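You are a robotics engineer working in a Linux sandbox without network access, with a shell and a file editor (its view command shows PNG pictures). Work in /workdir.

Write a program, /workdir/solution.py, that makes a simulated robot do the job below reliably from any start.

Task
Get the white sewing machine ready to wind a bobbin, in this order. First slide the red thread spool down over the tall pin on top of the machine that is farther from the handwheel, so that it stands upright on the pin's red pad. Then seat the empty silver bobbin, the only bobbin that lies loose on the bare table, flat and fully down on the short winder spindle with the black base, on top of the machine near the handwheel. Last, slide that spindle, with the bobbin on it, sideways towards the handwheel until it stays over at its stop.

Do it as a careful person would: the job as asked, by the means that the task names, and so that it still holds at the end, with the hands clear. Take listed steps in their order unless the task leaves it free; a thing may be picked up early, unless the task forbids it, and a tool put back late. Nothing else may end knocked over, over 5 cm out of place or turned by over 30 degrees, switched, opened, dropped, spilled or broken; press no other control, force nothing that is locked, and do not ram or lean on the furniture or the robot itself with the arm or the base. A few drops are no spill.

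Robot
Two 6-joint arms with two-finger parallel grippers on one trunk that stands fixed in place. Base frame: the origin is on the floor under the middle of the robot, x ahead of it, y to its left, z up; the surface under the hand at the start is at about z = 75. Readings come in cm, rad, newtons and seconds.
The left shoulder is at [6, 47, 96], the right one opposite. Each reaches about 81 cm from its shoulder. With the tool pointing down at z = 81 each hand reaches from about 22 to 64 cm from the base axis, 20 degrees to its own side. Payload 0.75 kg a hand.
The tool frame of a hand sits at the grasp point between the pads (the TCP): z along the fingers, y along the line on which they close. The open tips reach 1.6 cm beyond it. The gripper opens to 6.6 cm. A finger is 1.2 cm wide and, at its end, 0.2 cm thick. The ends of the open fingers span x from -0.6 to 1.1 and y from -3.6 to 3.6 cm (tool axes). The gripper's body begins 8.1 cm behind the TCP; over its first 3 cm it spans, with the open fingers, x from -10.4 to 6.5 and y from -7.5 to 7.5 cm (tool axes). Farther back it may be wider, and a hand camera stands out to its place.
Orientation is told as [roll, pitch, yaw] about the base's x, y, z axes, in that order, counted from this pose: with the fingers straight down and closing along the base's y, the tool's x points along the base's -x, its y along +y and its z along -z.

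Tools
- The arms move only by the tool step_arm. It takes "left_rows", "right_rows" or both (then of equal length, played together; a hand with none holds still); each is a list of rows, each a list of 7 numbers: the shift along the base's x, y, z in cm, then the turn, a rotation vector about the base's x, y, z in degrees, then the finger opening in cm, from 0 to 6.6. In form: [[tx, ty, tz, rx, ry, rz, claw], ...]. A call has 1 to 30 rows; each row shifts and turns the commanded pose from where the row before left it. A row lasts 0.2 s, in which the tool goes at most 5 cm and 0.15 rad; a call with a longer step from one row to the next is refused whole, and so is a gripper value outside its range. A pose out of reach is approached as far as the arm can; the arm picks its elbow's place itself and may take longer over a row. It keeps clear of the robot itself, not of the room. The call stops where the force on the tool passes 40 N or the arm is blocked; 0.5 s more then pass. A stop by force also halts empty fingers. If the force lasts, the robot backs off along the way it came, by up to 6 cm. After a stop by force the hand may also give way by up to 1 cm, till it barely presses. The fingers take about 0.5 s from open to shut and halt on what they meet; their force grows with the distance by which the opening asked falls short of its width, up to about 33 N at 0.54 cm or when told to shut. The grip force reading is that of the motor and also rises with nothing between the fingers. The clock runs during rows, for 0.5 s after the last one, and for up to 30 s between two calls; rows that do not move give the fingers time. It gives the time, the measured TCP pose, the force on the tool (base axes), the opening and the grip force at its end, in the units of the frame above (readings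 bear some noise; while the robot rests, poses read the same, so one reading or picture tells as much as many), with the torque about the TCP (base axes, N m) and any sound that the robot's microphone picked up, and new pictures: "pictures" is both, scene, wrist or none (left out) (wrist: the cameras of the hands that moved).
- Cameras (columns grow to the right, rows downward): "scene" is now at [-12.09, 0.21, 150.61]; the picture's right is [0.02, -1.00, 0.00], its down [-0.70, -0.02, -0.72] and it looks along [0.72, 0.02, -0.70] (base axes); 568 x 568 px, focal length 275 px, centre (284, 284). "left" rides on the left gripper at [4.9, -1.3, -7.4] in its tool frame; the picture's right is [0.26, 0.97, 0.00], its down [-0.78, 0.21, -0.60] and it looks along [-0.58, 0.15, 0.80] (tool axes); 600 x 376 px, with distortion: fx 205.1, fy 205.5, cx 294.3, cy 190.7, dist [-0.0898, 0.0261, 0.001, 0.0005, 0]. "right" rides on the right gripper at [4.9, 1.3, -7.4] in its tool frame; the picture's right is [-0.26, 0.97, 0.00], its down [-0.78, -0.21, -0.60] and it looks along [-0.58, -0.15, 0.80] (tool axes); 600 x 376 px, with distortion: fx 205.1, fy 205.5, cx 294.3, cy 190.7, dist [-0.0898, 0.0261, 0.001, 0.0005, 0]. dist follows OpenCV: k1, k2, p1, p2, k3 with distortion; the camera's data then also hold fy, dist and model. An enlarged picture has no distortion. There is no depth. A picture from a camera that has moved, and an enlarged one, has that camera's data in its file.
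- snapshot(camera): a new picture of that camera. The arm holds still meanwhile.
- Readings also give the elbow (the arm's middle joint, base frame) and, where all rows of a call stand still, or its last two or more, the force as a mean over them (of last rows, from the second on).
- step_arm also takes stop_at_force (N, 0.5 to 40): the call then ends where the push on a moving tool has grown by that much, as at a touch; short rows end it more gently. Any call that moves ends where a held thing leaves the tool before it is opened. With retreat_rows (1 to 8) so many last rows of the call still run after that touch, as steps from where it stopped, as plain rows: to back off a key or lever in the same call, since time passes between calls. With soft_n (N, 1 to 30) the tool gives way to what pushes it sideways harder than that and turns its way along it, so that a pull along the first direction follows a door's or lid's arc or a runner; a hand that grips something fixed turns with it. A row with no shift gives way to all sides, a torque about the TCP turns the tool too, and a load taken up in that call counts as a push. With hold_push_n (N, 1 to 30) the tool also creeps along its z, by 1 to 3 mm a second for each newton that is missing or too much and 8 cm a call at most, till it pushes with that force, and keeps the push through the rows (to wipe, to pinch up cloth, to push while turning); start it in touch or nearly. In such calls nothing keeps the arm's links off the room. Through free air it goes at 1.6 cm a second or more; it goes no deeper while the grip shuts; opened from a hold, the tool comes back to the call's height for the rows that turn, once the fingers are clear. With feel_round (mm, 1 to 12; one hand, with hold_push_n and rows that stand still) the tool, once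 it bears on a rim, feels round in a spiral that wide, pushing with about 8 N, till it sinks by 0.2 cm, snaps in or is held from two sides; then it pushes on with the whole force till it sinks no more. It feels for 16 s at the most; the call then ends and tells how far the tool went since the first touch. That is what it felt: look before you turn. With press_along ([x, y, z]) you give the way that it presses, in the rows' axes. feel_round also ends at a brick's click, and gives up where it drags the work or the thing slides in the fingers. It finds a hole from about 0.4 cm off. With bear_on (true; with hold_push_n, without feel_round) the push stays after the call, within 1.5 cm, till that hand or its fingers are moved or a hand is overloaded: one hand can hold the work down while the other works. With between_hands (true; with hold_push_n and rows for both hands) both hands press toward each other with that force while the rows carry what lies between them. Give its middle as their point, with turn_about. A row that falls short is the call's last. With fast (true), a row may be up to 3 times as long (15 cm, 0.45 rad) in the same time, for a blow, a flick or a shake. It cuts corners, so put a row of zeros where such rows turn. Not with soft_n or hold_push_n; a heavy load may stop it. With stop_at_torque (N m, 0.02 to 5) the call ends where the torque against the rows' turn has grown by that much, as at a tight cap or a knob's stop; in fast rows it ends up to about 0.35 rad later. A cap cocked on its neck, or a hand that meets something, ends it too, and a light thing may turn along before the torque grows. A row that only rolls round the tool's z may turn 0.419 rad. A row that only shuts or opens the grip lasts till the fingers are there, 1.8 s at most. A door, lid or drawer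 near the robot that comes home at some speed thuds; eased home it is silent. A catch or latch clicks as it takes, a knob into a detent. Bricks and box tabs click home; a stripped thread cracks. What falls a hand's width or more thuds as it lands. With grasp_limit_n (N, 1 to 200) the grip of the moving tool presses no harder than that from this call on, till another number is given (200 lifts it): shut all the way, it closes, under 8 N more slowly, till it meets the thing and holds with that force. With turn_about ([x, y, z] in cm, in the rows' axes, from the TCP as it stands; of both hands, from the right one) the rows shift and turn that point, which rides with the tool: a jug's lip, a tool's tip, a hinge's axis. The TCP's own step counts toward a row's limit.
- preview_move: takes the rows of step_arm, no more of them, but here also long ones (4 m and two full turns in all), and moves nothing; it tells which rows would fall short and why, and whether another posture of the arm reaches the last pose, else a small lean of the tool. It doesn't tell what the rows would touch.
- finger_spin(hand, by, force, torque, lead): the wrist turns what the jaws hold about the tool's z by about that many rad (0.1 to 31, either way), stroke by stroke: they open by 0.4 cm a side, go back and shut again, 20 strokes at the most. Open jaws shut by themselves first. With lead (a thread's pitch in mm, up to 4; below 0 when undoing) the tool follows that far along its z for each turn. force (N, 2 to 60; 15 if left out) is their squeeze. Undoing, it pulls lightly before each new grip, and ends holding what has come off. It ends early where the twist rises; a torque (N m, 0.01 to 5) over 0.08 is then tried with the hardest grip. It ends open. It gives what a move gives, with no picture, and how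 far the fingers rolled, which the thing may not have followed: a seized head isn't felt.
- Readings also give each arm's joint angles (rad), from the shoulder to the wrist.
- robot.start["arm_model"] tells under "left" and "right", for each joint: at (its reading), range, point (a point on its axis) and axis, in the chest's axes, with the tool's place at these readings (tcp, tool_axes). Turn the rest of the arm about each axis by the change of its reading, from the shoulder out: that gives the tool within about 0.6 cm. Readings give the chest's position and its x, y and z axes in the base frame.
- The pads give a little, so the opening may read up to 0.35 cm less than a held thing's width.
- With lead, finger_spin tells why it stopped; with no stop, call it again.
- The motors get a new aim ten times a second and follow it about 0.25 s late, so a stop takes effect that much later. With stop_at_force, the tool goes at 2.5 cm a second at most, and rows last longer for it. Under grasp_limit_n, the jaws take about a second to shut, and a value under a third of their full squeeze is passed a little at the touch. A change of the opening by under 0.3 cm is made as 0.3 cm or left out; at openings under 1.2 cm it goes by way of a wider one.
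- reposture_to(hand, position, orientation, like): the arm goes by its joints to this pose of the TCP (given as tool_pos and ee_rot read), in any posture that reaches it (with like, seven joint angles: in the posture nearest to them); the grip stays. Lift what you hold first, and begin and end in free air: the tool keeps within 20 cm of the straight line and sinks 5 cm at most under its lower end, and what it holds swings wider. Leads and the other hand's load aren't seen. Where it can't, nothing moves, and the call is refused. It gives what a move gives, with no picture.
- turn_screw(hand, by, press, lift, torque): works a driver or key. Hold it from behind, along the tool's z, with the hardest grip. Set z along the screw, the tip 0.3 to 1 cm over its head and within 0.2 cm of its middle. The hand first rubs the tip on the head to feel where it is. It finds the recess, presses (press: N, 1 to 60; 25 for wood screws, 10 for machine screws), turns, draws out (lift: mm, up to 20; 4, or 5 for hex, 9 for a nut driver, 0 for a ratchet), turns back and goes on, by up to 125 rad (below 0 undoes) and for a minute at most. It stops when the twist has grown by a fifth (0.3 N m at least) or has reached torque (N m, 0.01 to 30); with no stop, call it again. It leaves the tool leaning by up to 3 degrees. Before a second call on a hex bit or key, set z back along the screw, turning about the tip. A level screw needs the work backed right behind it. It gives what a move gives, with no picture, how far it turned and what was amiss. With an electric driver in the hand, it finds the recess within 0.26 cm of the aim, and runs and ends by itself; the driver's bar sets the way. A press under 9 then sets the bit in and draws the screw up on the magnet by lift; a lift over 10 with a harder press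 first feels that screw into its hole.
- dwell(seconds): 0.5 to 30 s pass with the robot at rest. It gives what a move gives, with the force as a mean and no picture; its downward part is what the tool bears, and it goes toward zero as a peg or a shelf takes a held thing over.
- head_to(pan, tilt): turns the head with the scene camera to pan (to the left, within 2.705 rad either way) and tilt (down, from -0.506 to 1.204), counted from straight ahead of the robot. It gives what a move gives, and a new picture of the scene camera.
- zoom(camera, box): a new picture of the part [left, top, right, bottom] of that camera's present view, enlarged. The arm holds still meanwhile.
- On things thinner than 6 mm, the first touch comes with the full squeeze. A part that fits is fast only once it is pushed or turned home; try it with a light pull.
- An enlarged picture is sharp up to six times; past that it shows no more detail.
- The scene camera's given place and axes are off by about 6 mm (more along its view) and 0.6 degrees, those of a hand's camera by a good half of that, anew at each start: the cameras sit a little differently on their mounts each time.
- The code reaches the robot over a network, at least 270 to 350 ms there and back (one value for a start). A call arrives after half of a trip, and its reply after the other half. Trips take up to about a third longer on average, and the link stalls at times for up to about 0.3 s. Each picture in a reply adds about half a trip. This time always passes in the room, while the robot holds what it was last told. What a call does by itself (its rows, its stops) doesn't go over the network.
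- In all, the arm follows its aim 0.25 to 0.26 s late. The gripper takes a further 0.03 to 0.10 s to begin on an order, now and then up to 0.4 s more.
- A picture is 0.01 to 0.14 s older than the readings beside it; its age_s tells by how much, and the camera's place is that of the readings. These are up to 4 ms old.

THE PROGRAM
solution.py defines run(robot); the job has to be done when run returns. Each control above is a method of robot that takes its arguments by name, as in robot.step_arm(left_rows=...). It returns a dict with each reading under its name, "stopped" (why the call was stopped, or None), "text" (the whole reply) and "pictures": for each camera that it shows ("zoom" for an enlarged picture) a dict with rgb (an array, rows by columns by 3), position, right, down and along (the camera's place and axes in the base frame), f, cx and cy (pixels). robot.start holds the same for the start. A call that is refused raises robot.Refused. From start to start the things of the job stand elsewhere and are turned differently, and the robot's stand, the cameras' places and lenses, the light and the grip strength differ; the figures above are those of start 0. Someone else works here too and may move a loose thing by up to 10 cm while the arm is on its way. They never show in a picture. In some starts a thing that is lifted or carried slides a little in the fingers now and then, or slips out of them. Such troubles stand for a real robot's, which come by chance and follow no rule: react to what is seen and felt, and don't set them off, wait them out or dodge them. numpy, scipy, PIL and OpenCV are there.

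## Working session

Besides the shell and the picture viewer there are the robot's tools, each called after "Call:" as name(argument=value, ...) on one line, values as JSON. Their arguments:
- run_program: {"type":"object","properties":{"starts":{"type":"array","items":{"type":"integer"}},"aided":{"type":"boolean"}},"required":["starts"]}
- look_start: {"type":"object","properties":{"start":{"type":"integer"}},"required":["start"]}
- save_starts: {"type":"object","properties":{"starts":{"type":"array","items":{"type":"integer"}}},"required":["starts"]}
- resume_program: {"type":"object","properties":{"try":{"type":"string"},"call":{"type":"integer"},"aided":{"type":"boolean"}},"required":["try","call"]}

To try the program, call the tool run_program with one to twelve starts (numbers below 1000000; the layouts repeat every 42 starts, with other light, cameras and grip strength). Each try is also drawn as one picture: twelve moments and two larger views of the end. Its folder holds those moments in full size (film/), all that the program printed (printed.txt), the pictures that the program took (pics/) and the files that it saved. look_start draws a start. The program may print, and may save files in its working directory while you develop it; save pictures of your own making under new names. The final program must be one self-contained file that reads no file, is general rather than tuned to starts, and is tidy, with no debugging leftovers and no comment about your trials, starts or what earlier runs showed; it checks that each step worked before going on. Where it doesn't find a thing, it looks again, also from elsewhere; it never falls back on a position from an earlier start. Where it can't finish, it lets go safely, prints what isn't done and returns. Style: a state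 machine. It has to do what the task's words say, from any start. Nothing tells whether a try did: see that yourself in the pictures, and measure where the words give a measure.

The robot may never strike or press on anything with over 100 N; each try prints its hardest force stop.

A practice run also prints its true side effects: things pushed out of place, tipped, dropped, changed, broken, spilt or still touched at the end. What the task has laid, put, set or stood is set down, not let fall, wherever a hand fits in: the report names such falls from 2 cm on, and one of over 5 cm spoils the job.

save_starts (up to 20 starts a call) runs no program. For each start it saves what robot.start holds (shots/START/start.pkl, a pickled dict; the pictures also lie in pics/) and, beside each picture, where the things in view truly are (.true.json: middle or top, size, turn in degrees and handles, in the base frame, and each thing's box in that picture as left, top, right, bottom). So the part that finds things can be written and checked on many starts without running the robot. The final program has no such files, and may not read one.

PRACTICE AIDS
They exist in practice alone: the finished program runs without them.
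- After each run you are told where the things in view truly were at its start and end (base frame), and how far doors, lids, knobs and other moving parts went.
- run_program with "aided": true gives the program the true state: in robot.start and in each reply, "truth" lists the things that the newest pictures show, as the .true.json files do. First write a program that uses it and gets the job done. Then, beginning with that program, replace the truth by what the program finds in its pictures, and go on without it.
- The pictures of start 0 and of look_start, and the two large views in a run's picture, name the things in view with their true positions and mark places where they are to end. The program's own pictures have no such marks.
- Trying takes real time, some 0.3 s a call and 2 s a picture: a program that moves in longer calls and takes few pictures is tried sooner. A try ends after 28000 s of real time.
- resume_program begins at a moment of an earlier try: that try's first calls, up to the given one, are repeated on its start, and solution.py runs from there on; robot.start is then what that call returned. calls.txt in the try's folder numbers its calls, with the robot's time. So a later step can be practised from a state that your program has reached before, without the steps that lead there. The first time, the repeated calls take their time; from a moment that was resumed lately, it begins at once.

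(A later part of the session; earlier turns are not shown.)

View /workdir/view/m1.png

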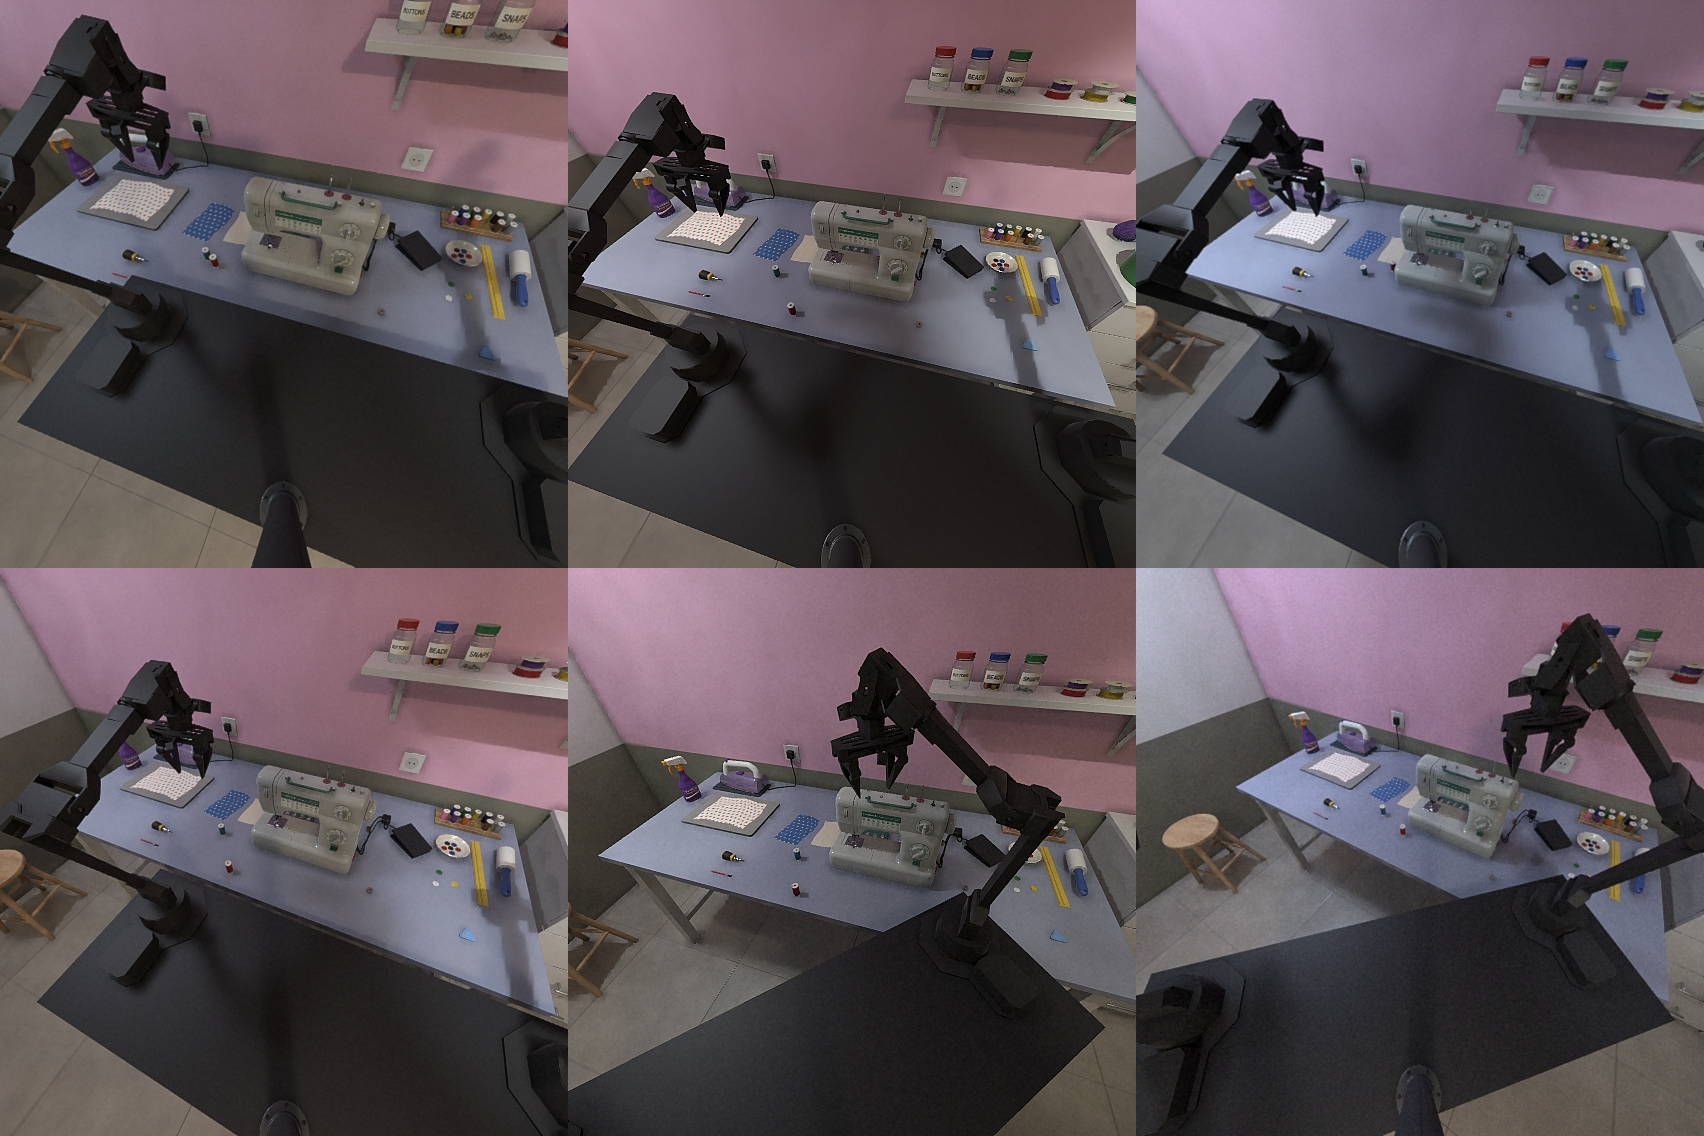

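```bash
cd /workdir; cat > solution.py <<'E'
import numpy as np, pickle
def proj(c,p):
    d=np.array(p)-c['position']
    z=d@c['along']
    return c['cx']+c['f']*(d@c['right'])/z, c['cy']+c['f']*(d@c['down'])/z
def run(robot):
    s=robot.start
    print([k for k in dir(robot) if not k.startswith('_')])
    c=s['pictures']['scene']
    T={}
    for t in s['truth']:
        T.setdefault(t['name'],t.get('centre',t.get('top')))
    for n,h in (('left spool pin',45),('winder bobbin seat',20),('thread spool',20),('empty bobbin',20),('empty bobbin',47)):
        u,v=proj(c,T[n])
        r=robot.zoom(camera='scene',box=[int(u-h),int(v-h),int(u+h),int(v+h)])
        z=r['pictures']['zoom']
        print(n,{a:(b if a!='rgb' else b.shape) for a,b in z.items()})
    print(r['text'])
    print(r.keys())
    r=robot.zoom(camera='left',box=[100,0,400,188])
    z=r['pictures']['zoom']
    print({a:(b if a!='rgb' else b.shape) for a,b in z.items()})
    r=robot.preview_move(left_rows=[[15,-49,0,0,0,0,6.6]])
    print(r)
E
```

```text
(no output)
```

Call:
run_program(starts=[0], aided=true)

```text
start 0: the program ran to its end; ended at 3 s after 7 calls; force stops 0; side effects: none; picture: runs/005_start0/film.png
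truly, at the start (base frame, cm): thread spool middle [31.1, 18.2, 77.4], turned 136.0 degrees; left spool pin top [45.1, -1.8, 104.6], turned -90.0 degrees; empty bobbin middle [27.2, -23.7, 75.6], turned 99.0 degrees; winder bobbin seat top [43.3, -10.4, 104.9], turned -90.0 degrees; tension dial middle [40.3, 16.4, 99.0], turned to 60.0 degrees (shut 0.0, open 160.0); handwheel middle [43.3, -17.1, 99.0], turned to -0.0 degrees (shut 0.0, open 360.0); thread spool middle [36.0, 36.0, 77.4], turned -90.0 degrees; tailors chalk middle [28.3, -55.0, 75.3], turned -90.0 degrees; length dial middle [37.9, -9.3, 99.3], turned to 110.0 degrees (shut 0.0, open 220.0); stubby screwdriver middle [28.0, 60.0, 76.6], turned -90.0 degrees; button middle [44.0, -45.5, 75.2], turned -30.0 degrees; lint brush middle [20.0, 60.1, 75.3], turned -90.0 degrees; button middle [46.5, -51.5, 75.2], turned -60.0 degrees
truly, at the end (base frame, cm): thread spool middle [31.1, 18.2, 77.4], turned 136.0 degrees; left spool pin top [45.1, -1.8, 104.6], turned -90.0 degrees; empty bobbin middle [27.2, -23.7, 75.6], turned 99.0 degrees; winder bobbin seat top [43.3, -10.4, 104.9], turned -90.0 degrees; tension dial middle [40.3, 16.4, 99.0], turned to 60.0 degrees (shut 0.0, open 160.0); handwheel middle [43.3, -17.1, 99.0], turned to -0.0 degrees (shut 0.0, open 360.0); thread spool middle [36.0, 36.0, 77.4], turned -90.0 degrees; tailors chalk middle [28.3, -55.0, 75.3], turned -90.0 degrees; length dial middle [37.9, -9.3, 99.3], turned to 110.0 degrees (shut 0.0, open 220.0); stubby screwdriver middle [28.0, 60.0, 76.6], turned -90.0 degrees; button middle [44.0, -45.5, 75.2], turned -30.0 degrees; lint brush middle [20.0, 60.1, 75.3], turned -90.0 degrees; button middle [46.5, -51.5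, 75.2], turned -60.0 degrees
truly, parts that move: tension dial turns from 0 (shut) to 160 (open) degrees: 60 at the start, 60 to 60 on the way, 60 at the end; handwheel turns from 0 (shut) to 360 (open) degrees: -0 at the start, -0 to -0 on the way, -0 at the end; length dial turns from 0 (shut) to 220 (open) degrees: 110 at the start, 110 to 110 on the way, 110 at the end; bobbin winder slides from 0 (shut) to 8 (open) mm: 0 at the start, 0 to 0 on the way, 0 at the end; winder spindle turns from 0 (shut) to 360 (open) degrees: -0 at the start, -0 to -0 on the way, -0 at the end
'position': array([ 25.25,  45.76, 123.19]), 'right': array([-0.258 ,  0.9661,  0.0016]), 'down': array([0.7784, 0.2068, 0.5927]), 'along': array([ 0.5723,  0.1542, -0.8054]), 'f': 378.8, 'cx': 389.2, 'cy': 381.5, 'age_s': 0.053, 'rgb': (377, 600, 3)}
{'stopped': None, 'text': 'left hand would fall short: row 1 (row 1: joint 5 at its end (1 is at the shoulder); short by 19.2 cm and 0.0 rad; no clear posture reaches the last pose from here)', 'left hand would fall short': 'row 1 (row 1: joint 5 at its end (1 is at the shoulder); short by 19.2 cm and 0.0 rad; no clear posture reaches the last pose from here)', 'truth': [{'name': 'thread spool', 'centre': [31.1, 18.2, 77.4], 'size': [2.4, 2.4, 4.8], 'yaw': 136.0, 'tilt': 0, 'foot_top_z': [75.0, 79.8]}, {'name': 'left spool pin', 'top': [45.1, -1.8, 104.6], 'size': [3.2, 3.2], 'yaw': -90.0}, {'name': 'empty bobbin', 'centre': [27.2, -23.7, 75.6], 'size': [2.1, 2.0, 1.2], 'yaw': 99.0, 'tilt': 0, 'foot_top_z': [75.0, 76.1]}, {'name': 'winder bobbin seat', 'top': [43.3, -10.4, 104.9], 'size': [2.2, 2.2], 'yaw': -90.0}, {'name': 'tension dial', 'centre': [40.3, 16.4, 99.0], 'moves': 'turns', 'axis': [0.0, 1.0, 0.0], 'pivot': [40.3, 16.4, 99.0], 'now':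 60.0, 'shut_open': [0.0, 160.0]}, {'name': 'handwheel', 'centre': [43.3, -17.1, 99.0], 'handles': [[43.3, -17.2, 99.0]], 'moves': 'turns', 'axis': [0.0, -1.0, 0.0], 'pivot': [43.3, -17.0, 99.0], 'now': -0.0, 'shut_open': [0.0, 360.0]}, {'name': 'thread spool', 'centre': [36.0, 36.0, 77.4], 'size': [2.4, 2.4, 4.8], 'yaw': -90.0, 'tilt': 0, 'foot_top_z': [75.0, 79.8]}, {'name': 'tailors chalk', 'centre': [28.3, -55.0, 75.3], 'size': [4.5, 4.1, 0.7], 'yaw': -90.0, 'tilt': 0, 'foot_top_z': [75.0, 75.7]}, {'name': 'length dial', 'centre': [37.9, -9.3, 99.3], 'handles': [[37.2, -9.3, 99.3]], 'moves': 'turns', 'axis': [1.0, 0.0, 0.0], 'pivot': [38.8, -9.3, 99.3], 'now': 110.0, 'shut_open': [0.0, 220.0]}, {'name': 'stubby screwdriver', 'centre': [28.0, 60.0, 76.6], 'size': [9.5, 3.6, 3.3], 'yaw': -90.0, 'tilt': 0, 'foot_top_z': [75.0, 78.3], 'handles': [[28.0, 62.6, 76.6]]}, {'name': 'button', 'centre': [44.0, -45.5, 75.2], 'size': [2.2, 2.1, 0.4], 'yaw': -30.0, 'tilt': 0, 'foot_top_z': [75.0, 75.4]}, {'name': 'lint brush', 'centre': [20.0, 60.1, 75.3], 'size': [8.8, 0.9, 0.6], 'yaw': -90.0, 'tilt': 0, 'foot_top_z': [75.0, 75.6]}, {'name': 'button', 'centre': [46.5, -51.5, 75.2], 'size': [2.2, 2.1, 0.4], 'yaw': -60.0, 'tilt': 0, 'foot_top_z': [75.0, 75.4]}], 'pictures': {}}
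```

```bash
cd /workdir; ls -R runs/005_start0; cut -c1-600 runs/005_start0/printed.txt; cat runs/005_start0/calls.txt
```

```text
runs/005_start0:
calls.txt
film
film.png
pics
printed.txt
solution.py

runs/005_start0/film:
00_0s.png
01_0s.png
02_0s.png
03_0s.png
04_0s.png
05_0s.png
06_3s.png
07_3s.png
08_3s.png
09_3s.png
10_3s.png
11_3s.png

runs/005_start0/pics:
000_left.json
000_left.png
000_right.json
000_right.png
000_scene.json
000_scene.png
001_zoom.json
001_zoom.png
002_zoom.json
002_zoom.png
003_zoom.json
003_zoom.png
004_zoom.json
004_zoom.png
005_zoom.json
005_zoom.png
006_zoom.json
006_zoom.png
['Refused', 'start']
left spool pin {'position': array([-12.09,   0.21, 150.61]), 'right': array([ 0.0247, -0.9997,  0.    ]), 'down': array([-0.6971, -0.0172, -0.7168]), 'along': array([ 0.7166,  0.0177, -0.6973]), 'f': 1735.0, 'cx': 208.3, 'cy': 448.1, 'age_s': 0.034, 'rgb': (568, 568, 3)}
winder bobbin seat {'position': array([-12.09,   0.21, 150.61]), 'right': array([ 0.0247, -0.9997,  0.    ]), 'down': array([-0.6971, -0.0172, -0.7168]), 'along': array([ 0.7166,  0.0177, -0.6973]), 'f': 3903.7, 'cx': -369.2, 'cy': 596.4, 'age_s': 0.048, 'rgb': (568, 568, 3)}
thread spool {'position': array([-12.09,   0.21, 150.61]), 'right': array([ 0.0247, -0.9997,  0.    ]), 'down': array([-0.6971, -0.0172, -0.7168]), 'along': array([ 0.7166,  0.0177, -0.6973]), 'f': 3903.7, 'cx': 1093.4, 'cy': -752.6, 'age_s': 0.045, 'rgb': (568, 568, 3)}
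empty bobbin {'position': array([-12.09,   0.21, 150.61]), 'right': array([ 0.0247, -0.9997,  0.    ]), 'down': array([-0.6971, -0.0172, -0.7168]), 'along': array([ 0.7166,  0.0177, -0.6973]), 'f': 3903.7, 'cx': -923.0, 'cy': -1022.4, 'age_s': 0.029, 'rgb': (568, 568, 3)}
empty bobbin {'position': array([-12.09,   0.21, 150.61]), 'right': array([ 0.0247, -0.9997,  0.    ]), 'down': array([-0.6971, -0.0172, -0.7168]), 'along': array([ 0.7166,  0.0177, -0.6973]), 'f': 1661.2, 'cx': -229.6, 'cy': -271.9, 'age_s': 0.027, 'rgb': (568, 568, 3)}
6.04 times; it has an f, cx and cy of its own
dict_keys(['stopped', 'text', '6.04 times; it has an f, cx and cy of its own', 'truth', 'pictures'])
{'position': array([ 25.25,  45.76, 123.19]), 'right': array([-0.258 ,  0.9661,  0.0016]), 'down': array([0.7784, 0.2068, 0.5927]), 'along': array([ 0.5723,  0.1542, -0.8054]), 'f': 378.8, 'cx': 389.2, 'cy': 381.5, 'age_s': 0.053, 'rgb': (377, 600, 3)}
{'stopped': None, 'text': 'left hand would fall short: row 1 (row 1: joint 5 at its end (1 is at the shoulder); short by 19.2 cm and 0.0 rad; no clear posture reaches the last pose from here)', 'left hand would fall short': 'row 1 (row 1: joint 5 at its end (1 is at the shoulder); short by 19.2 cm and 0.0 rad; no clear posture reaches the last pose from here)', 'truth': [{'name': 'thread spool', 'centre': [31.1, 18.2, 77.4], 'size': [2.4, 2.4, 4.8], 'yaw': 136.0, 'tilt': 0, 'foot_top_z': [75.0, 79.8]}, {'name': 'left spool pin', 'top': [45.1, -1.8, 104.6], 'size': [3.2, 3.2], 'yaw': -90.0}, {'
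1 0.2 s zoom
2 0.6 s zoom
3 1.2 s zoom
4 1.6 s zoom
5 2.1 s zoom
6 2.7 s zoom
7 3.1 s preview_move
```

View /workdir/runs/005_start0/film.png

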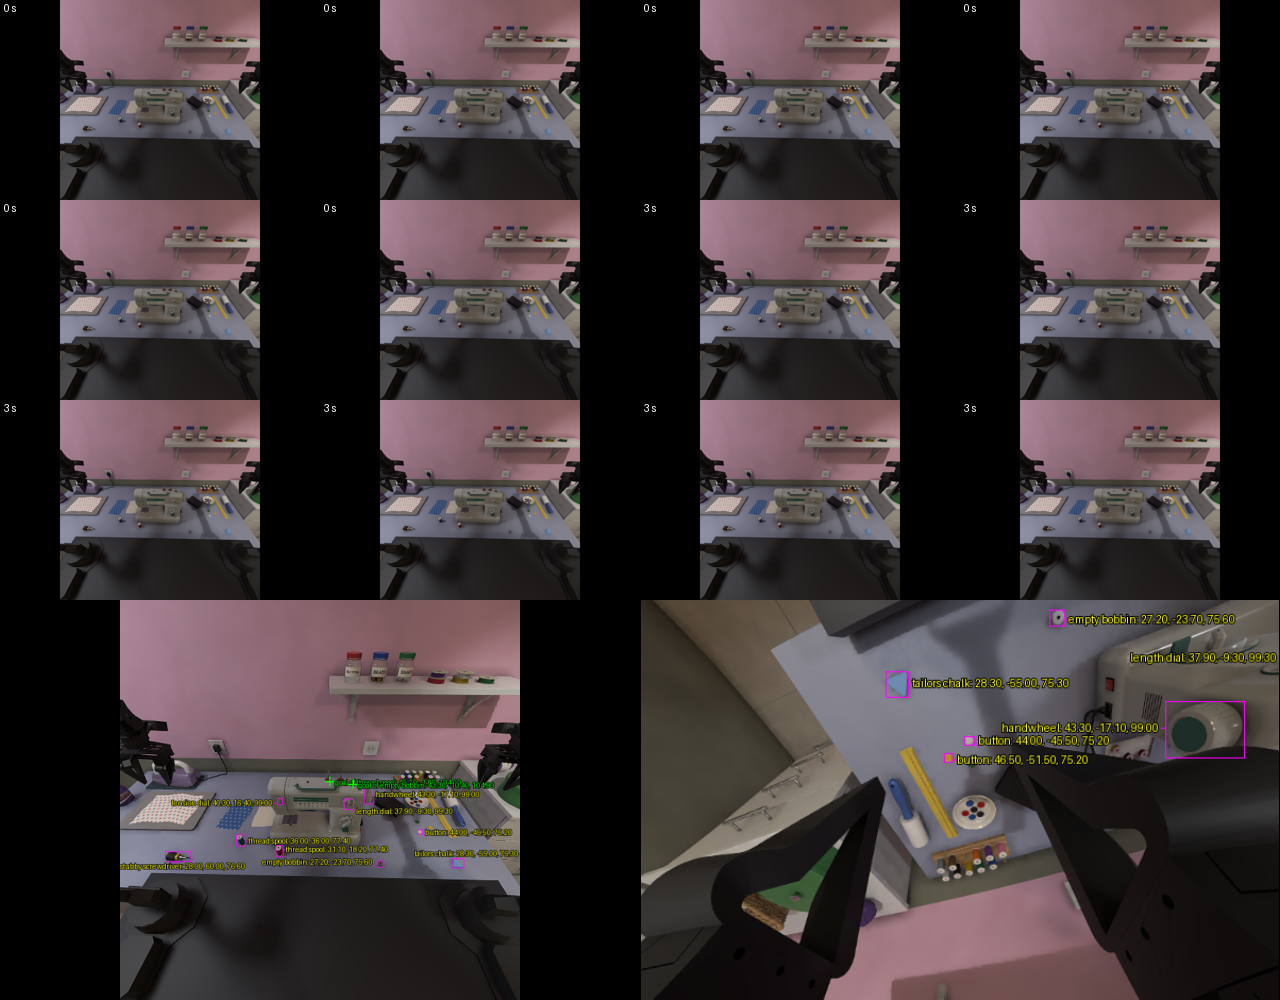

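```bash
cd /workdir; cat > mont.py <<'E'
import cv2,numpy as np,sys
def mont(files,out,cols=3,w=None,label=True):
    ims=[cv2.imread(f) if isinstance(f,str) else f for f in files]
    if w: ims=[cv2.resize(i,(w,int(i.shape[0]*w/i.shape[1])),interpolation=cv2.INTER_AREA if w<i.shape[1] else cv2.INTER_CUBIC) for i in ims]
    if label:
        for f,i in zip(files,ims):
            if isinstance(f,str): cv2.putText(i,'/'.join(f.split('/')[-3::2])[:-4],(4,14),0,0.45,(0,255,255),1)
    W=max(i.shape[1] for i in ims)
    rows=[]
    for k in range(0,len(ims),cols):
        r=ims[k:k+cols]; H=max(i.shape[0] for i in r)
        row=np.zeros((H,W*cols,3),np.uint8)
        for j,i in enumerate(r): row[:i.shape[0],j*W:j*W+i.shape[1]]=i
        rows.append(row)
    cv2.imwrite(out,np.vstack(rows))
if __name__=='__main__':
    mont(sys.argv[4:],sys.argv[1],int(sys.argv[2]),int(sys.argv[3]) or None)
E
python3 mont.py view/a.png 2 0 runs/005_start0/pics/00[1-4]_zoom.png
```

```text
(no output)
```

View /workdir/view/a.png

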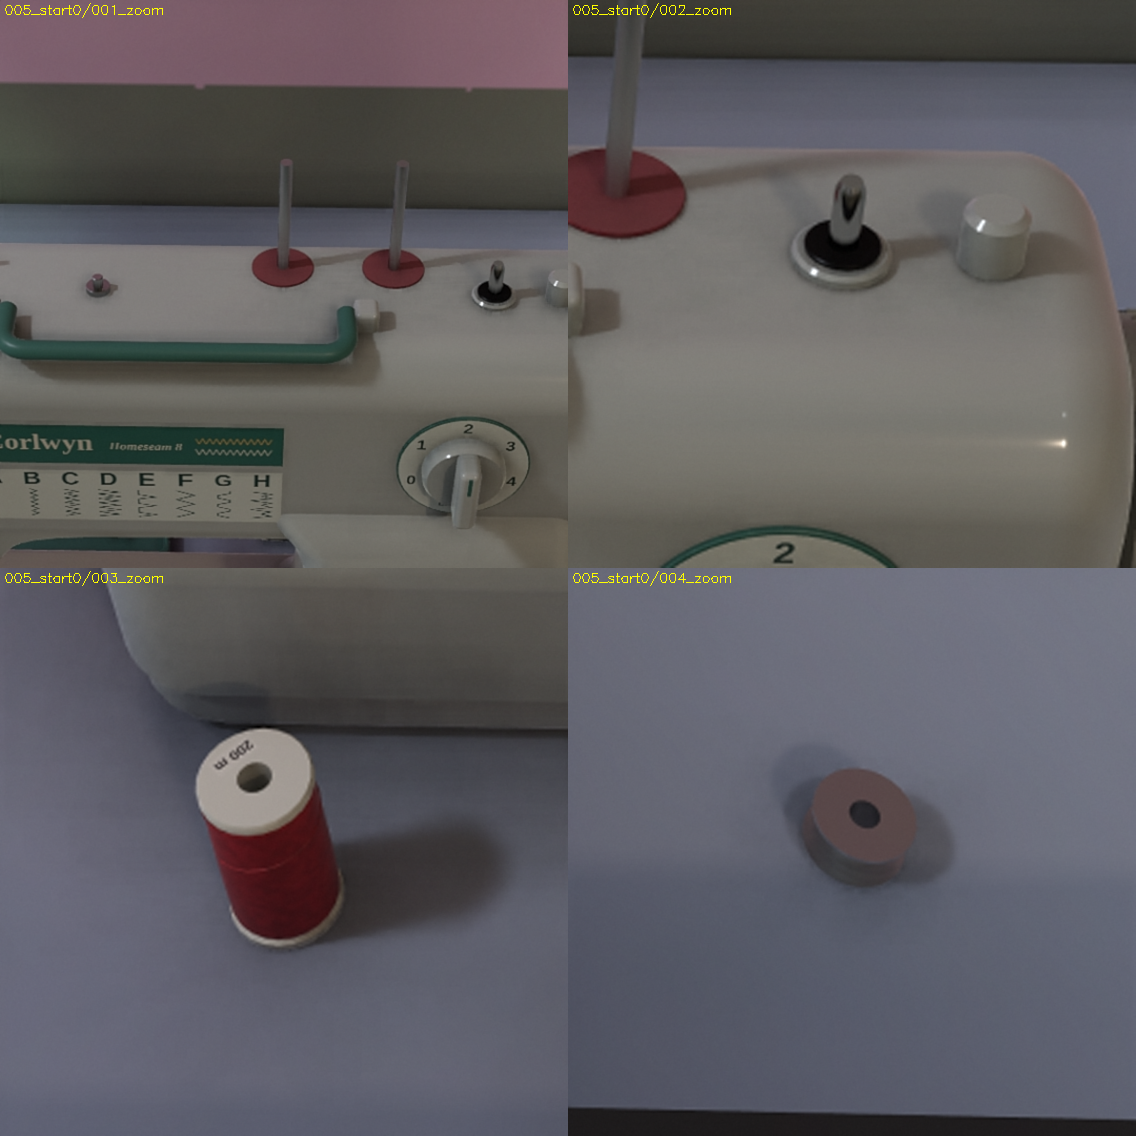

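```bash
cd /workdir
cat > reach.py <<'E'
import json,numpy as np
S={'L':np.array([6,47,96.]),'R':np.array([6,-47,96.])}
def maxpitch(h,p,z):
    r=np.linalg.norm(np.array(p[:2])-S[h][:2])
    best=None
    for th in range(0,91):
        t=np.radians(th); d=np.hypot(r-20*np.cos(t),z+20*np.sin(t)-96)
        if d<59.0: best=th
    return r,best
for i in range(42):
    t=json.load(open(f'shots/{i}/pics/000_scene.true.json'))['things']
    T={}
    for x in t: T.setdefault(x['name'],x.get('centre',x.get('top')))
    sp,pin,bo,wi=T['thread spool'],T['left spool pin'],T['empty bobbin'],T['winder bobbin seat']
    yaw=[x['yaw'] for x in t if x['name']=='left spool pin'][0]+90
    c,s=np.cos(np.radians(yaw)),np.sin(np.radians(yaw))
    loc=lambda p:np.round([c*(p[0]-pin[0])+s*(p[1]-pin[1]),-s*(p[0]-pin[0])+c*(p[1]-pin[1])],1)
    o=f"{i:2d} spool{loc(sp)} bob{loc(bo)}"
    for n,p,z in (('sp',sp,78.5),('pin',pin,114.5),('bo',bo,76.5),('wi',wi,108.5)):
        o+=f" | {n}"
        for h in 'LR':
            r,b=maxpitch(h,p,z); o+=f" {h}{r:3.0f}:{b}"
    print(o)
E
python3 reach.py
```

```text
 0 spool[-14.  20.] bob[-17.9 -21.9] | sp L 38:90 R 70:57 | pin L 63:46 R 60:53 | bo L 74:40 R 32:90 | wi L 68:40 R 52:81
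 1 spool[-10.5  32.1] bob[-19.4 -20.6] | sp L 33:90 R 82:None | pin L 63:46 R 60:53 | bo L 72:48 R 32:90 | wi L 68:40 R 52:81
 2 spool[-11.2  33.9] bob[-12.9 -23.4] | sp L 28:90 R 93:None | pin L 55:64 R 68:33 | bo L 67:64 R 41:90 | wi L 60:61 R 60:63
 3 spool[-8.9 33.1] bob[ -6.5 -24.2] | sp L 34:90 R 84:None | pin L 63:46 R 60:53 | bo L 80:None R 39:90 | wi L 68:40 R 52:81
 4 spool[-24.   23.8] bob[-14.9 -24.9] | sp L 36:90 R 67:66 | pin L 70:28 R 60:53 | bo L 84:None R 33:90 | wi L 75:16 R 53:80
 5 spool[-19.8  32. ] bob[-17.1 -21.7] | sp L 27:90 R 86:None | pin L 62:47 R 67:36 | bo L 71:53 R 39:90 | wi L 67:43 R 59:63
 6 spool[-13.3  21.8] bob[ -8.6 -26.3] | sp L 37:90 R 72:50 | pin L 63:46 R 60:53 | bo L 81:None R 36:90 | wi L 68:40 R 52:81
 7 spool[-24.2  25. ] bob[-18.5 -18.3] | sp L 28:90 R 84:None | pin L 63:46 R 74:12 | bo L 65:73 R 48:90 | wi L 67:44 R 66:46
 8 spool[-20.   35.8] bob[-19.  -19.1] | sp L 27:90 R 85:None | pin L 66:38 R 63:45 | bo L 72:47 R 36:90 | wi L 71:31 R 56:72
 9 spool[-3.  27.5] bob[-11.5 -20.7] | sp L 47:90 R 95:None | pin L 63:46 R 74:12 | bo L 70:55 R 51:90 | wi L 67:44 R 66:46
10 spool[-21.6  21.9] bob[-11.4 -20.4] | sp L 32:90 R 69:58 | pin L 63:46 R 60:53 | bo L 75:36 R 37:90 | wi L 68:40 R 52:81
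11 spool[-13.7  34.8] bob[ -6.2 -22.6] | sp L 26:90 R 94:None | pin L 55:64 R 68:33 | bo L 70:57 R 46:90 | wi L 60:61 R 60:63
12 spool[-14.7  30.3] bob[-16.8 -27.3] | sp L 31:90 R 79:None | pin L 63:46 R 60:53 | bo L 79:None R 29:90 | wi L 68:40 R 52:81
13 spool[-8.1 32.5] bob[-14.8 -16.8] | sp L 32:90 R 93:None | pin L 55:64 R 68:33 | bo L 61:85 R 45:90 | wi L 60:61 R 60:63
14 spool[-13.3  33.2] bob[-14.4 -17.9] | sp L 33:90 R 89:None | pin L 62:47 R 67:36 | bo L 68:61 R 44:90 | wi L 67:43 R 59:63
15 spool[-18.9  28.6] bob[-12.4 -27.6] | sp L 36:90 R 73:44 | pin L 70:28 R 60:53 | bo L 87:None R 34:90 | wi L 75:16 R 53:80
16 spool[-24.5  25.2] bob[-13.2 -23. ] | sp L 25:90 R 94:None | pin L 57:59 R 82:None | bo L 63:78 R 55:90 | wi L 60:61 R 74:23
17 spool[-18.5  22.6] bob[-13.6 -24.1] | sp L 33:90 R 71:53 | pin L 63:46 R 60:53 | bo L 77:None R 33:90 | wi L 68:40 R 52:81
18 spool[-24.2  23.1] bob[-12.9 -26. ] | sp L 33:90 R 71:52 | pin L 66:38 R 63:45 | bo L 81:None R 37:90 | wi L 71:31 R 56:72
19 spool[-13.5  34.1] bob[-16.7 -23.5] | sp L 32:90 R 90:None | pin L 62:47 R 67:36 | bo L 73:46 R 38:90 | wi L 67:43 R 59:63
20 spool[-13.2  30.7] bob[-14.9 -26.8] | sp L 27:90 R 90:None | pin L 55:64 R 68:33 | bo L 70:56 R 37:90 | wi L 60:61 R 60:63
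21 spool[-25.5  30.5] bob[ -5.8 -26. ] | sp L 75:35 R 53:90 | pin L109:None R 39:90 | bo L117:None R 27:90 | wi L111:None R 34:90
22 spool[-14.5  29.7] bob[-11.5 -21.4] | sp L 31:90 R 79:None | pin L 63:46 R 60:53 | bo L 75:30 R 36:90 | wi L 68:40 R 52:81
23 spool[-18.3  29.5] bob[-11.3 -20.8] | sp L 28:90 R 78:None | pin L 63:46 R 60:53 | bo L 75:34 R 37:90 | wi L 68:40 R 52:81
24 spool[-17.3  17.6] bob[-19.6 -21.3] | sp L 45:90 R 77:None | pin L 70:28 R 74:13 | bo L 74:41 R 45:90 | wi L 74:22 R 67:44
25 spool[-23.7  21.9] bob[ -8.8 -23.4] | sp L 35:90 R 64:75 | pin L 67:36 R 56:61 | bo L 83:None R 35:90 | wi L 73:27 R 49:90
26 spool[-23.2  34.3] bob[-10.1 -24.3] | sp L 29:90 R 77:None | pin L 70:28 R 60:53 | bo L 85:None R 38:90 | wi L 75:16 R 53:80
27 spool[-13.6  27.9] bob[-17.2 -18.7] | sp L 40:90 R 75:37 | pin L 70:28 R 60:53 | bo L 77:None R 34:90 | wi L 75:16 R 53:80
28 spool[-15.2  23. ] bob[-17.3 -18. ] | sp L 79:None R 61:82 | pin L 98:None R 46:85 | bo L 90:None R 22:90 | wi L100:None R 39:90
29 spool[-2.2 33.7] bob[ -8.6 -19.3] | sp L 47:90 R101:None | pin L 63:46 R 74:12 | bo L 71:53 R 54:90 | wi L 67:44 R 66:46
30 spool[-14.   31.4] bob[-17.3 -25.8] | sp L 42:90 R 91:None | pin L 70:28 R 74:13 | bo L 79:None R 44:90 | wi L 74:22 R 67:44
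31 spool[-18.8  32.9] bob[-19.5 -20.5] | sp L 25:90 R 96:None | pin L 56:63 R 75:9 | bo L 60:88 R 47:90 | wi L 60:62 R 67:45
32 spool[-15.8  30.3] bob[-11.6 -18.1] | sp L 29:90 R 95:None | pin L 56:63 R 75:9 | bo L 61:83 R 53:90 | wi L 60:62 R 67:45
33 spool[-16.1  20.9] bob[ -9.  -23.7] | sp L 36:90 R 70:56 | pin L 63:46 R 60:53 | bo L 79:None R 37:90 | wi L 68:40 R 52:81
34 spool[-15.5  19.7] bob[-15.4 -27.5] | sp L 37:90 R 69:59 | pin L 63:46 R 60:53 | bo L 80:None R 30:90 | wi L 68:40 R 52:81
35 spool[-17.   33.1] bob[-12.7 -23.2] | sp L 34:90 R 78:None | pin L 70:28 R 60:53 | bo L 83:None R 36:90 | wi L 75:16 R 53:80
36 spool[-24.4  23.3] bob[-11.7 -21.4] | sp L 21:90 R 80:None | pin L 55:64 R 68:33 | bo L 66:69 R 44:90 | wi L 60:61 R 60:63
37 spool[-20.1  27.7] bob[-14.7 -20.5] | sp L 35:90 R 72:49 | pin L 70:28 R 60:53 | bo L 80:None R 35:90 | wi L 75:16 R 53:80
38 spool[-2.6 35.7] bob[-11.5 -26. ] | sp L 42:90 R 95:None | pin L 62:47 R 67:36 | bo L 77:None R 41:90 | wi L 67:43 R 59:63
39 spool[-24.1  22.6] bob[ -8.2 -23.8] | sp L 32:90 R 88:None | pin L 64:43 R 81:None | bo L 74:41 R 59:90 | wi L 67:43 R 73:24
40 spool[-20.   34.2] bob[-11.  -22.2] | sp L 20:90 R 91:None | pin L 55:64 R 68:33 | bo L 67:65 R 43:90 | wi L 60:61 R 60:63
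41 spool[-12.6  30.6] bob[-18.  -25.9] | sp L 39:90 R 77:None | pin L 70:28 R 60:53 | bo L 84:None R 30:90 | wi L 75:16 R 53:80
```

```bash
cd /workdir; mkdir -p exp; cat > exp/lib.py <<'E'
import numpy as np, pickle, time
from scipy.spatial.transform import Rotation as Rot
R0=np.diag([-1.,1,-1])
def read_pose(r,h):
    return np.array(r[h+'_tool_pos'],float), Rot.from_euler('xyz',r[h+'_ee_rot']).as_matrix()@R0
def aimR(pitch,az):
    return Rot.from_euler('xyz',[0,pitch-90,az],degrees=True).as_matrix()@R0
def proj(c,p):
    d=np.array(p)-c['position']
    z=d@c['along']
    return np.array([c['cx']+c['f']*(d@c['right'])/z, c['cy']+c['f']*(d@c['down'])/z])
def projd(c,p):
    d=np.array(p)-c['position']
    z=d@c['along']; x=d@c['right']/z; y=d@c['down']/z
    if 'dist' in c:
        k=c['dist']; r2=x*x+y*y; g=1+k[0]*r2+k[1]*r2*r2
        x,y=x*g,y*g
    return np.array([c['cx']+c['f']*x,c['cy']+c['f']*y])
class Rig:
    def __init__(s,robot):
        s.robot=robot; s.r=robot.start
        s.cmd={h:read_pose(s.r,h) for h in('left','right')}
        s.claw={'left':6.6,'right':6.6}
        s.cams=dict(robot.start['pictures'])
        s.log=[]
    def rec(s,tag,r):
        s.log.append((tag,{k:v for k,v in r.items() if k!='text'},{h:(p.copy(),R.copy()) for h,(p,R) in s.cmd.items()}))
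        for k,v in r.get('pictures',{}).items():
            if k!='zoom': s.cams[k]=v
    def go(s,h,p=None,R=None,claw=None,step=3,tail=0,quiet=False,**kw):
        p0,Ra=s.cmd[h]
        p=p0 if p is None else np.array(p,float); R=Ra if R is None else R
        if claw is not None: s.claw[h]=claw
        rv=Rot.from_matrix(R@Ra.T).as_rotvec()
        n=int(max(1,np.ceil(np.linalg.norm(p-p0)/step),np.ceil(np.linalg.norm(rv)/0.12)))
        rows=[[*((p-p0)/n).tolist(),*np.degrees(rv/n).tolist(),s.claw[h]]]*n+[[0]*6+[s.claw[h]]]*tail
        s.cmd[h]=(p,R)
        for k in range(0,len(rows),30):
            r=s.robot.step_arm(**{h+'_rows':rows[k:k+30]},**kw)
        s.r=r; s.rec('go '+h,r)
        q,Rq=read_pose(r,h)
        if not quiet: print(f"{r['time_s']:.1f} {h} cmd",np.round(p,2),'err',np.round(q-p,2),np.round(Rot.from_matrix(Rq@R.T).as_rotvec(degrees=True),1),'F',r[h+'_force'],'gap',r[h+'_finger_gap'],r[h+'_gripper_force'],r['stopped'] or '')
        return r
    def by(s,h,d,**kw):
        return s.go(h,s.cmd[h][0]+np.array(d),**kw)
    def zoom(s,cam,box):
        r=s.robot.zoom(camera=cam,box=[float(b) for b in box]); s.rec('zoom '+cam,r); return r['pictures']['zoom']
    def snap(s,cam):
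        r=s.robot.snapshot(camera=cam); s.rec('snap '+cam,r); return r['pictures'][cam]
    def zoom_at(s,cam,p,half):
        u,v=projd(s.cams[cam],p); H,W=s.cams[cam]['rgb'].shape[:2]
        hh=half*H/W
        u=np.clip(u,half,W-half); v=np.clip(v,hh,H-hh)
        return s.zoom(cam,[u-half,v-hh,u+half,v+hh])
    def save(s): pickle.dump(s.log,open('log.pkl','wb'))
def truth(r):
    T={}
    for t in r['truth']: T.setdefault(t['name'],np.array(t.get('centre',t.get('top'))))
    return T
E
cat > exp/e1.py <<'E'
def run(robot):
    g=Rig(robot); T=truth(robot.start)
    pin=T['left spool pin']
    az=np.degrees(np.arctan2(pin[1]-47,pin[0]-6))
    d=np.array([np.cos(np.radians(az)),np.sin(np.radians(az)),0])
    r=g.go('left',[36,20,120],aimR(35,az),pictures='both')
    print(r['text'])
    g.zoom_at('scene',g.cmd['left'][0]-d*6+[0,0,4],70)
    g.go('left',pin-d*12+[0,0,10],pictures='wrist')
    g.zoom_at('left',pin+[0,-3,2],150)
    g.go('left',pin-d*0+[0,0,9],pictures='both')
    g.zoom_at('scene',g.cmd['left'][0]-d*4+[0,0,0],60)
    for v in ([1,0,0],[0,1,0],[0,0,1]):
        v=np.array(v)
        for k in range(6): g.by('left',v*0.1)
        for k in range(12): g.by('left',-v*0.1)
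        for k in range(6): g.by('left',v*0.1)
    g.go('left',claw=2.4,tail=3,pictures='wrist')
    g.go('left',claw=0,tail=3,pictures='wrist')
    w=T['winder bobbin seat']
    az=np.degrees(np.arctan2(w[1]+47,w[0]-6))
    d=np.array([np.cos(np.radians(az)),np.sin(np.radians(az)),0])
    g.go('right',w-d*12+[0,0,12],aimR(45,az),pictures='both')
    g.zoom_at('right',g.cmd['left'][0]+[0,0,1],200)
    g.zoom_at('scene',g.cmd['right'][0]-d*6+[0,0,4],70)
    g.save()
E
cat exp/lib.py exp/e1.py > solution.py
```

```text
(no output)
```

Call:
run_program(starts=[0], aided=true)

```text
start 0: the program ran to its end; ended at 91 s after 83 calls; force stops 0; side effects: none; picture: runs/006_start0/film.png
truly, at the start (base frame, cm): thread spool middle [31.1, 18.2, 77.4], turned 136.0 degrees; left spool pin top [45.1, -1.8, 104.6], turned -90.0 degrees; empty bobbin middle [27.2, -23.7, 75.6], turned 99.0 degrees; winder bobbin seat top [43.3, -10.4, 104.9], turned -90.0 degrees; tension dial middle [40.3, 16.4, 99.0], turned to 60.0 degrees (shut 0.0, open 160.0); handwheel middle [43.3, -17.1, 99.0], turned to -0.0 degrees (shut 0.0, open 360.0); thread spool middle [36.0, 36.0, 77.4], turned -90.0 degrees; tailors chalk middle [28.3, -55.0, 75.3], turned -90.0 degrees; length dial middle [37.9, -9.3, 99.3], turned to 110.0 degrees (shut 0.0, open 220.0); stubby screwdriver middle [28.0, 60.0, 76.6], turned -90.0 degrees; button middle [44.0, -45.5, 75.2], turned -30.0 degrees; lint brush middle [20.0, 60.1, 75.3], turned -90.0 degrees; button middle [46.5, -51.5, 75.2], turned -60.0 degrees
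truly, at the end (base frame, cm): thread spool middle [31.1, 18.2, 77.4], turned 136.0 degrees; left spool pin top [45.1, -1.8, 104.6], turned -90.0 degrees; empty bobbin middle [27.2, -23.7, 75.6], turned 99.0 degrees; winder bobbin seat top [43.3, -10.4, 104.9], turned -90.0 degrees; bobbin winder middle [43.3, -10.4, 104.6], slid to 0.0 (shut 0.0, open 0.8); carrying handle middle [39.6, 2.5, 105.0], turned to -0.0 degrees (shut 0.0, open 90.0); winder spindle middle [43.3, -10.4, 105.3], turned to -0.0 degrees (shut 0.0, open 360.0); length dial middle [37.9, -9.3, 99.3], turned to 110.0 degrees (shut 0.0, open 220.0); handwheel middle [43.3, -17.1, 99.0], turned to -0.0 degrees (shut 0.0, open 360.0); sewing machine middle [42.0, 3.0, 92.4], turned -90.0 degrees; tension dial middle [40.3, 16.4, 99.0], turned to 60.0 degrees (shut 0.0, open 160.0); pattern dial middle [36.7, -9.3, 90.0], turned to 0.0 degrees (shut 0.0, open 280.0); needle bar middle [42.9, 14.8, 89.3], slid to 0.63 (shut -1.7, open 1.7); reverse lever middle [36.9, -9.3, 85.3], slid to -0.0 (shut 0.0, open 1.1); presser bar middle [44.2, 15.0, 87.0], slid to 0.64 (shut -0.2, open 1.1); hemmer foot middle [41.5, 13.9, 83.3], turned -98.0 degrees
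truly, parts that move: tension dial turns from 0 (shut) to 160 (open) degrees: 60 at the start, 60 to 60 on the way, 60 at the end; handwheel turns from 0 (shut) to 360 (open) degrees: -0 at the start, -0 to -0 on the way, -0 at the end; length dial turns from 0 (shut) to 220 (open) degrees: 110 at the start, 110 to 110 on the way, 110 at the end; bobbin winder slides from 0 (shut) to 8 (open) mm: 0 at the start, 0 to 0 on the way, 0 at the end; carrying handle turns from 0 (shut) to 90 (open) degrees: -0 at the start, -0 to -0 on the way, -0 at the end; winder spindle turns from 0 (shut) to 360 (open) degrees: -0 at the start, -0 to -0 on the way, -0 at the end; pattern dial turns from 0 (shut) to 280 (open) degrees: 0 at the start, 0 to 0 on the way, 0 at the end; reverse lever slides from 0 (shut) to 11 (open) mm: -0 at the start, -0 to -0 on the way, -0 at the end
 gap 6.6 0.0 
62.9 left cmd [ 45.1  -1.8 114.1] err [-0.04 -0.29 -1.71] [ 0.9  0.8 -0.2] F [-8.5, 9.4, -9.2] gap 6.6 0.0 
63.9 left cmd [ 45.1  -1.8 114.2] err [-0.04 -0.28 -1.77] [ 0.9  0.8 -0.2] F [-8.6, 9.4, -8.9] gap 6.6 0.0 
65.0 left cmd [ 45.1  -1.8 114.1] err [-0.05 -0.28 -1.62] [ 0.9  0.8 -0.2] F [-7.2, 8.5, -8.0] gap 6.6 0.0 
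66.0 left cmd [ 45.1  -1.8 114. ] err [-0.04 -0.28 -1.49] [ 0.9  0.8 -0.2] F [-2.4, 0.3, -1.5] gap 6.6 0.0 
67.0 left cmd [ 45.1  -1.8 113.9] err [-0.03 -0.28 -1.38] [ 0.8  0.7 -0.2] F [0.9, -3.1, 2.0] gap 6.6 0.1 
68.0 left cmd [ 45.1  -1.8 113.8] err [ 0.   -0.29 -1.25] [ 0.7  0.7 -0.2] F [4.8, -6.9, 5.0] gap 6.6 0.1 
69.1 left cmd [ 45.1  -1.8 113.7] err [ 0.01 -0.29 -1.2 ] [ 0.7  0.7 -0.2] F [8.0, -9.6, 7.7] gap 6.6 0.1 
70.1 left cmd [ 45.1  -1.8 113.6] err [ 0.02 -0.3  -1.27] [ 0.7  0.7 -0.2] F [8.1, -11.4, 7.3] gap 6.6 0.0 
71.1 left cmd [ 45.1  -1.8 113.5] err [ 0.02 -0.3  -1.22] [ 0.7  0.7 -0.2] F [8.5, -10.7, 7.8] gap 6.6 0.0 
72.1 left cmd [ 45.1  -1.8 113.4] err [ 0.04 -0.31 -1.32] [ 0.7  0.7 -0.2] F [7.6, -10.1, 7.1] gap 6.6 0.1 
73.1 left cmd [ 45.1  -1.8 113.3] err [ 0.04 -0.3  -1.3 ] [ 0.7  0.7 -0.2] F [8.2, -11.0, 6.9] gap 6.6 0.1 
74.2 left cmd [ 45.1  -1.8 113.2] err [ 0.05 -0.31 -1.28] [ 0.7  0.7 -0.2] F [8.1, -10.4, 6.7] gap 6.6 0.1 
75.2 left cmd [ 45.1  -1.8 113.1] err [ 0.06 -0.3  -1.25] [ 0.7  0.7 -0.2] F [8.2, -10.9, 6.9] gap 6.6 0.1 
76.3 left cmd [ 45.1  -1.8 113. ] err [ 0.05 -0.3  -1.29] [ 0.7  0.7 -0.2] F [7.9, -11.6, 7.2] gap 6.6 0.2 
77.3 left cmd [ 45.1  -1.8 113.1] err [ 0.06 -0.29 -1.43] [ 0.8  0.7 -0.1] F [7.5, -9.9, 6.7] gap 6.6 0.0 
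78.4 left cmd [ 45.1  -1.8 113.2] err [ 0.06 -0.28 -1.53] [ 0.8  0.7 -0.1] F [-1.5, 0.1, -2.6] gap 6.6 0.0 
79.5 left cmd [ 45.1  -1.8 113.3] err [ 0.05 -0.26 -1.66] [ 0.8  0.7 -0.1] F [-4.8, 4.5, -6.1] gap 6.6 0.0 
80.5 left cmd [ 45.1  -1.8 113.4] err [ 0.02 -0.25 -1.68] [ 0.9  0.8 -0.1] F [-8.8, 9.2, -9.3] gap 6.6 0.0 
81.5 left cmd [ 45.1  -1.8 113.5] err [ 0.02 -0.24 -1.74] [ 0.9  0.8 -0.1] F [-8.5, 9.6, -8.8] gap 6.6 0.1 
82.6 left cmd [ 45.1  -1.8 113.6] err [ 0.01 -0.22 -1.7 ] [ 0.9  0.8 -0.1] F [-7.7, 10.1, -8.7] gap 6.6 0.0 
84.7 left cmd [ 45.1  -1.8 113.6] err [ 0.02 -0.15 -1.64] [ 1.1  0.8 -0.1] F [-1.0, 1.0, -1.0] gap 2.42 0.0 
86.6 left cmd [ 45.1  -1.8 113.6] err [-0.02 -0.21 -1.57] [ 0.8  1.1 -0.1] F [-6.1, 7.1, -6.4] gap 0.0 24.0 
89.5 right cmd [ 34.73 -18.8  116.9 ] err [-0.16 -0.28  0.26] [ 0.3  0.  -0.6] F [0.7, -0.4, 6.5] gap 6.6 0.2
```

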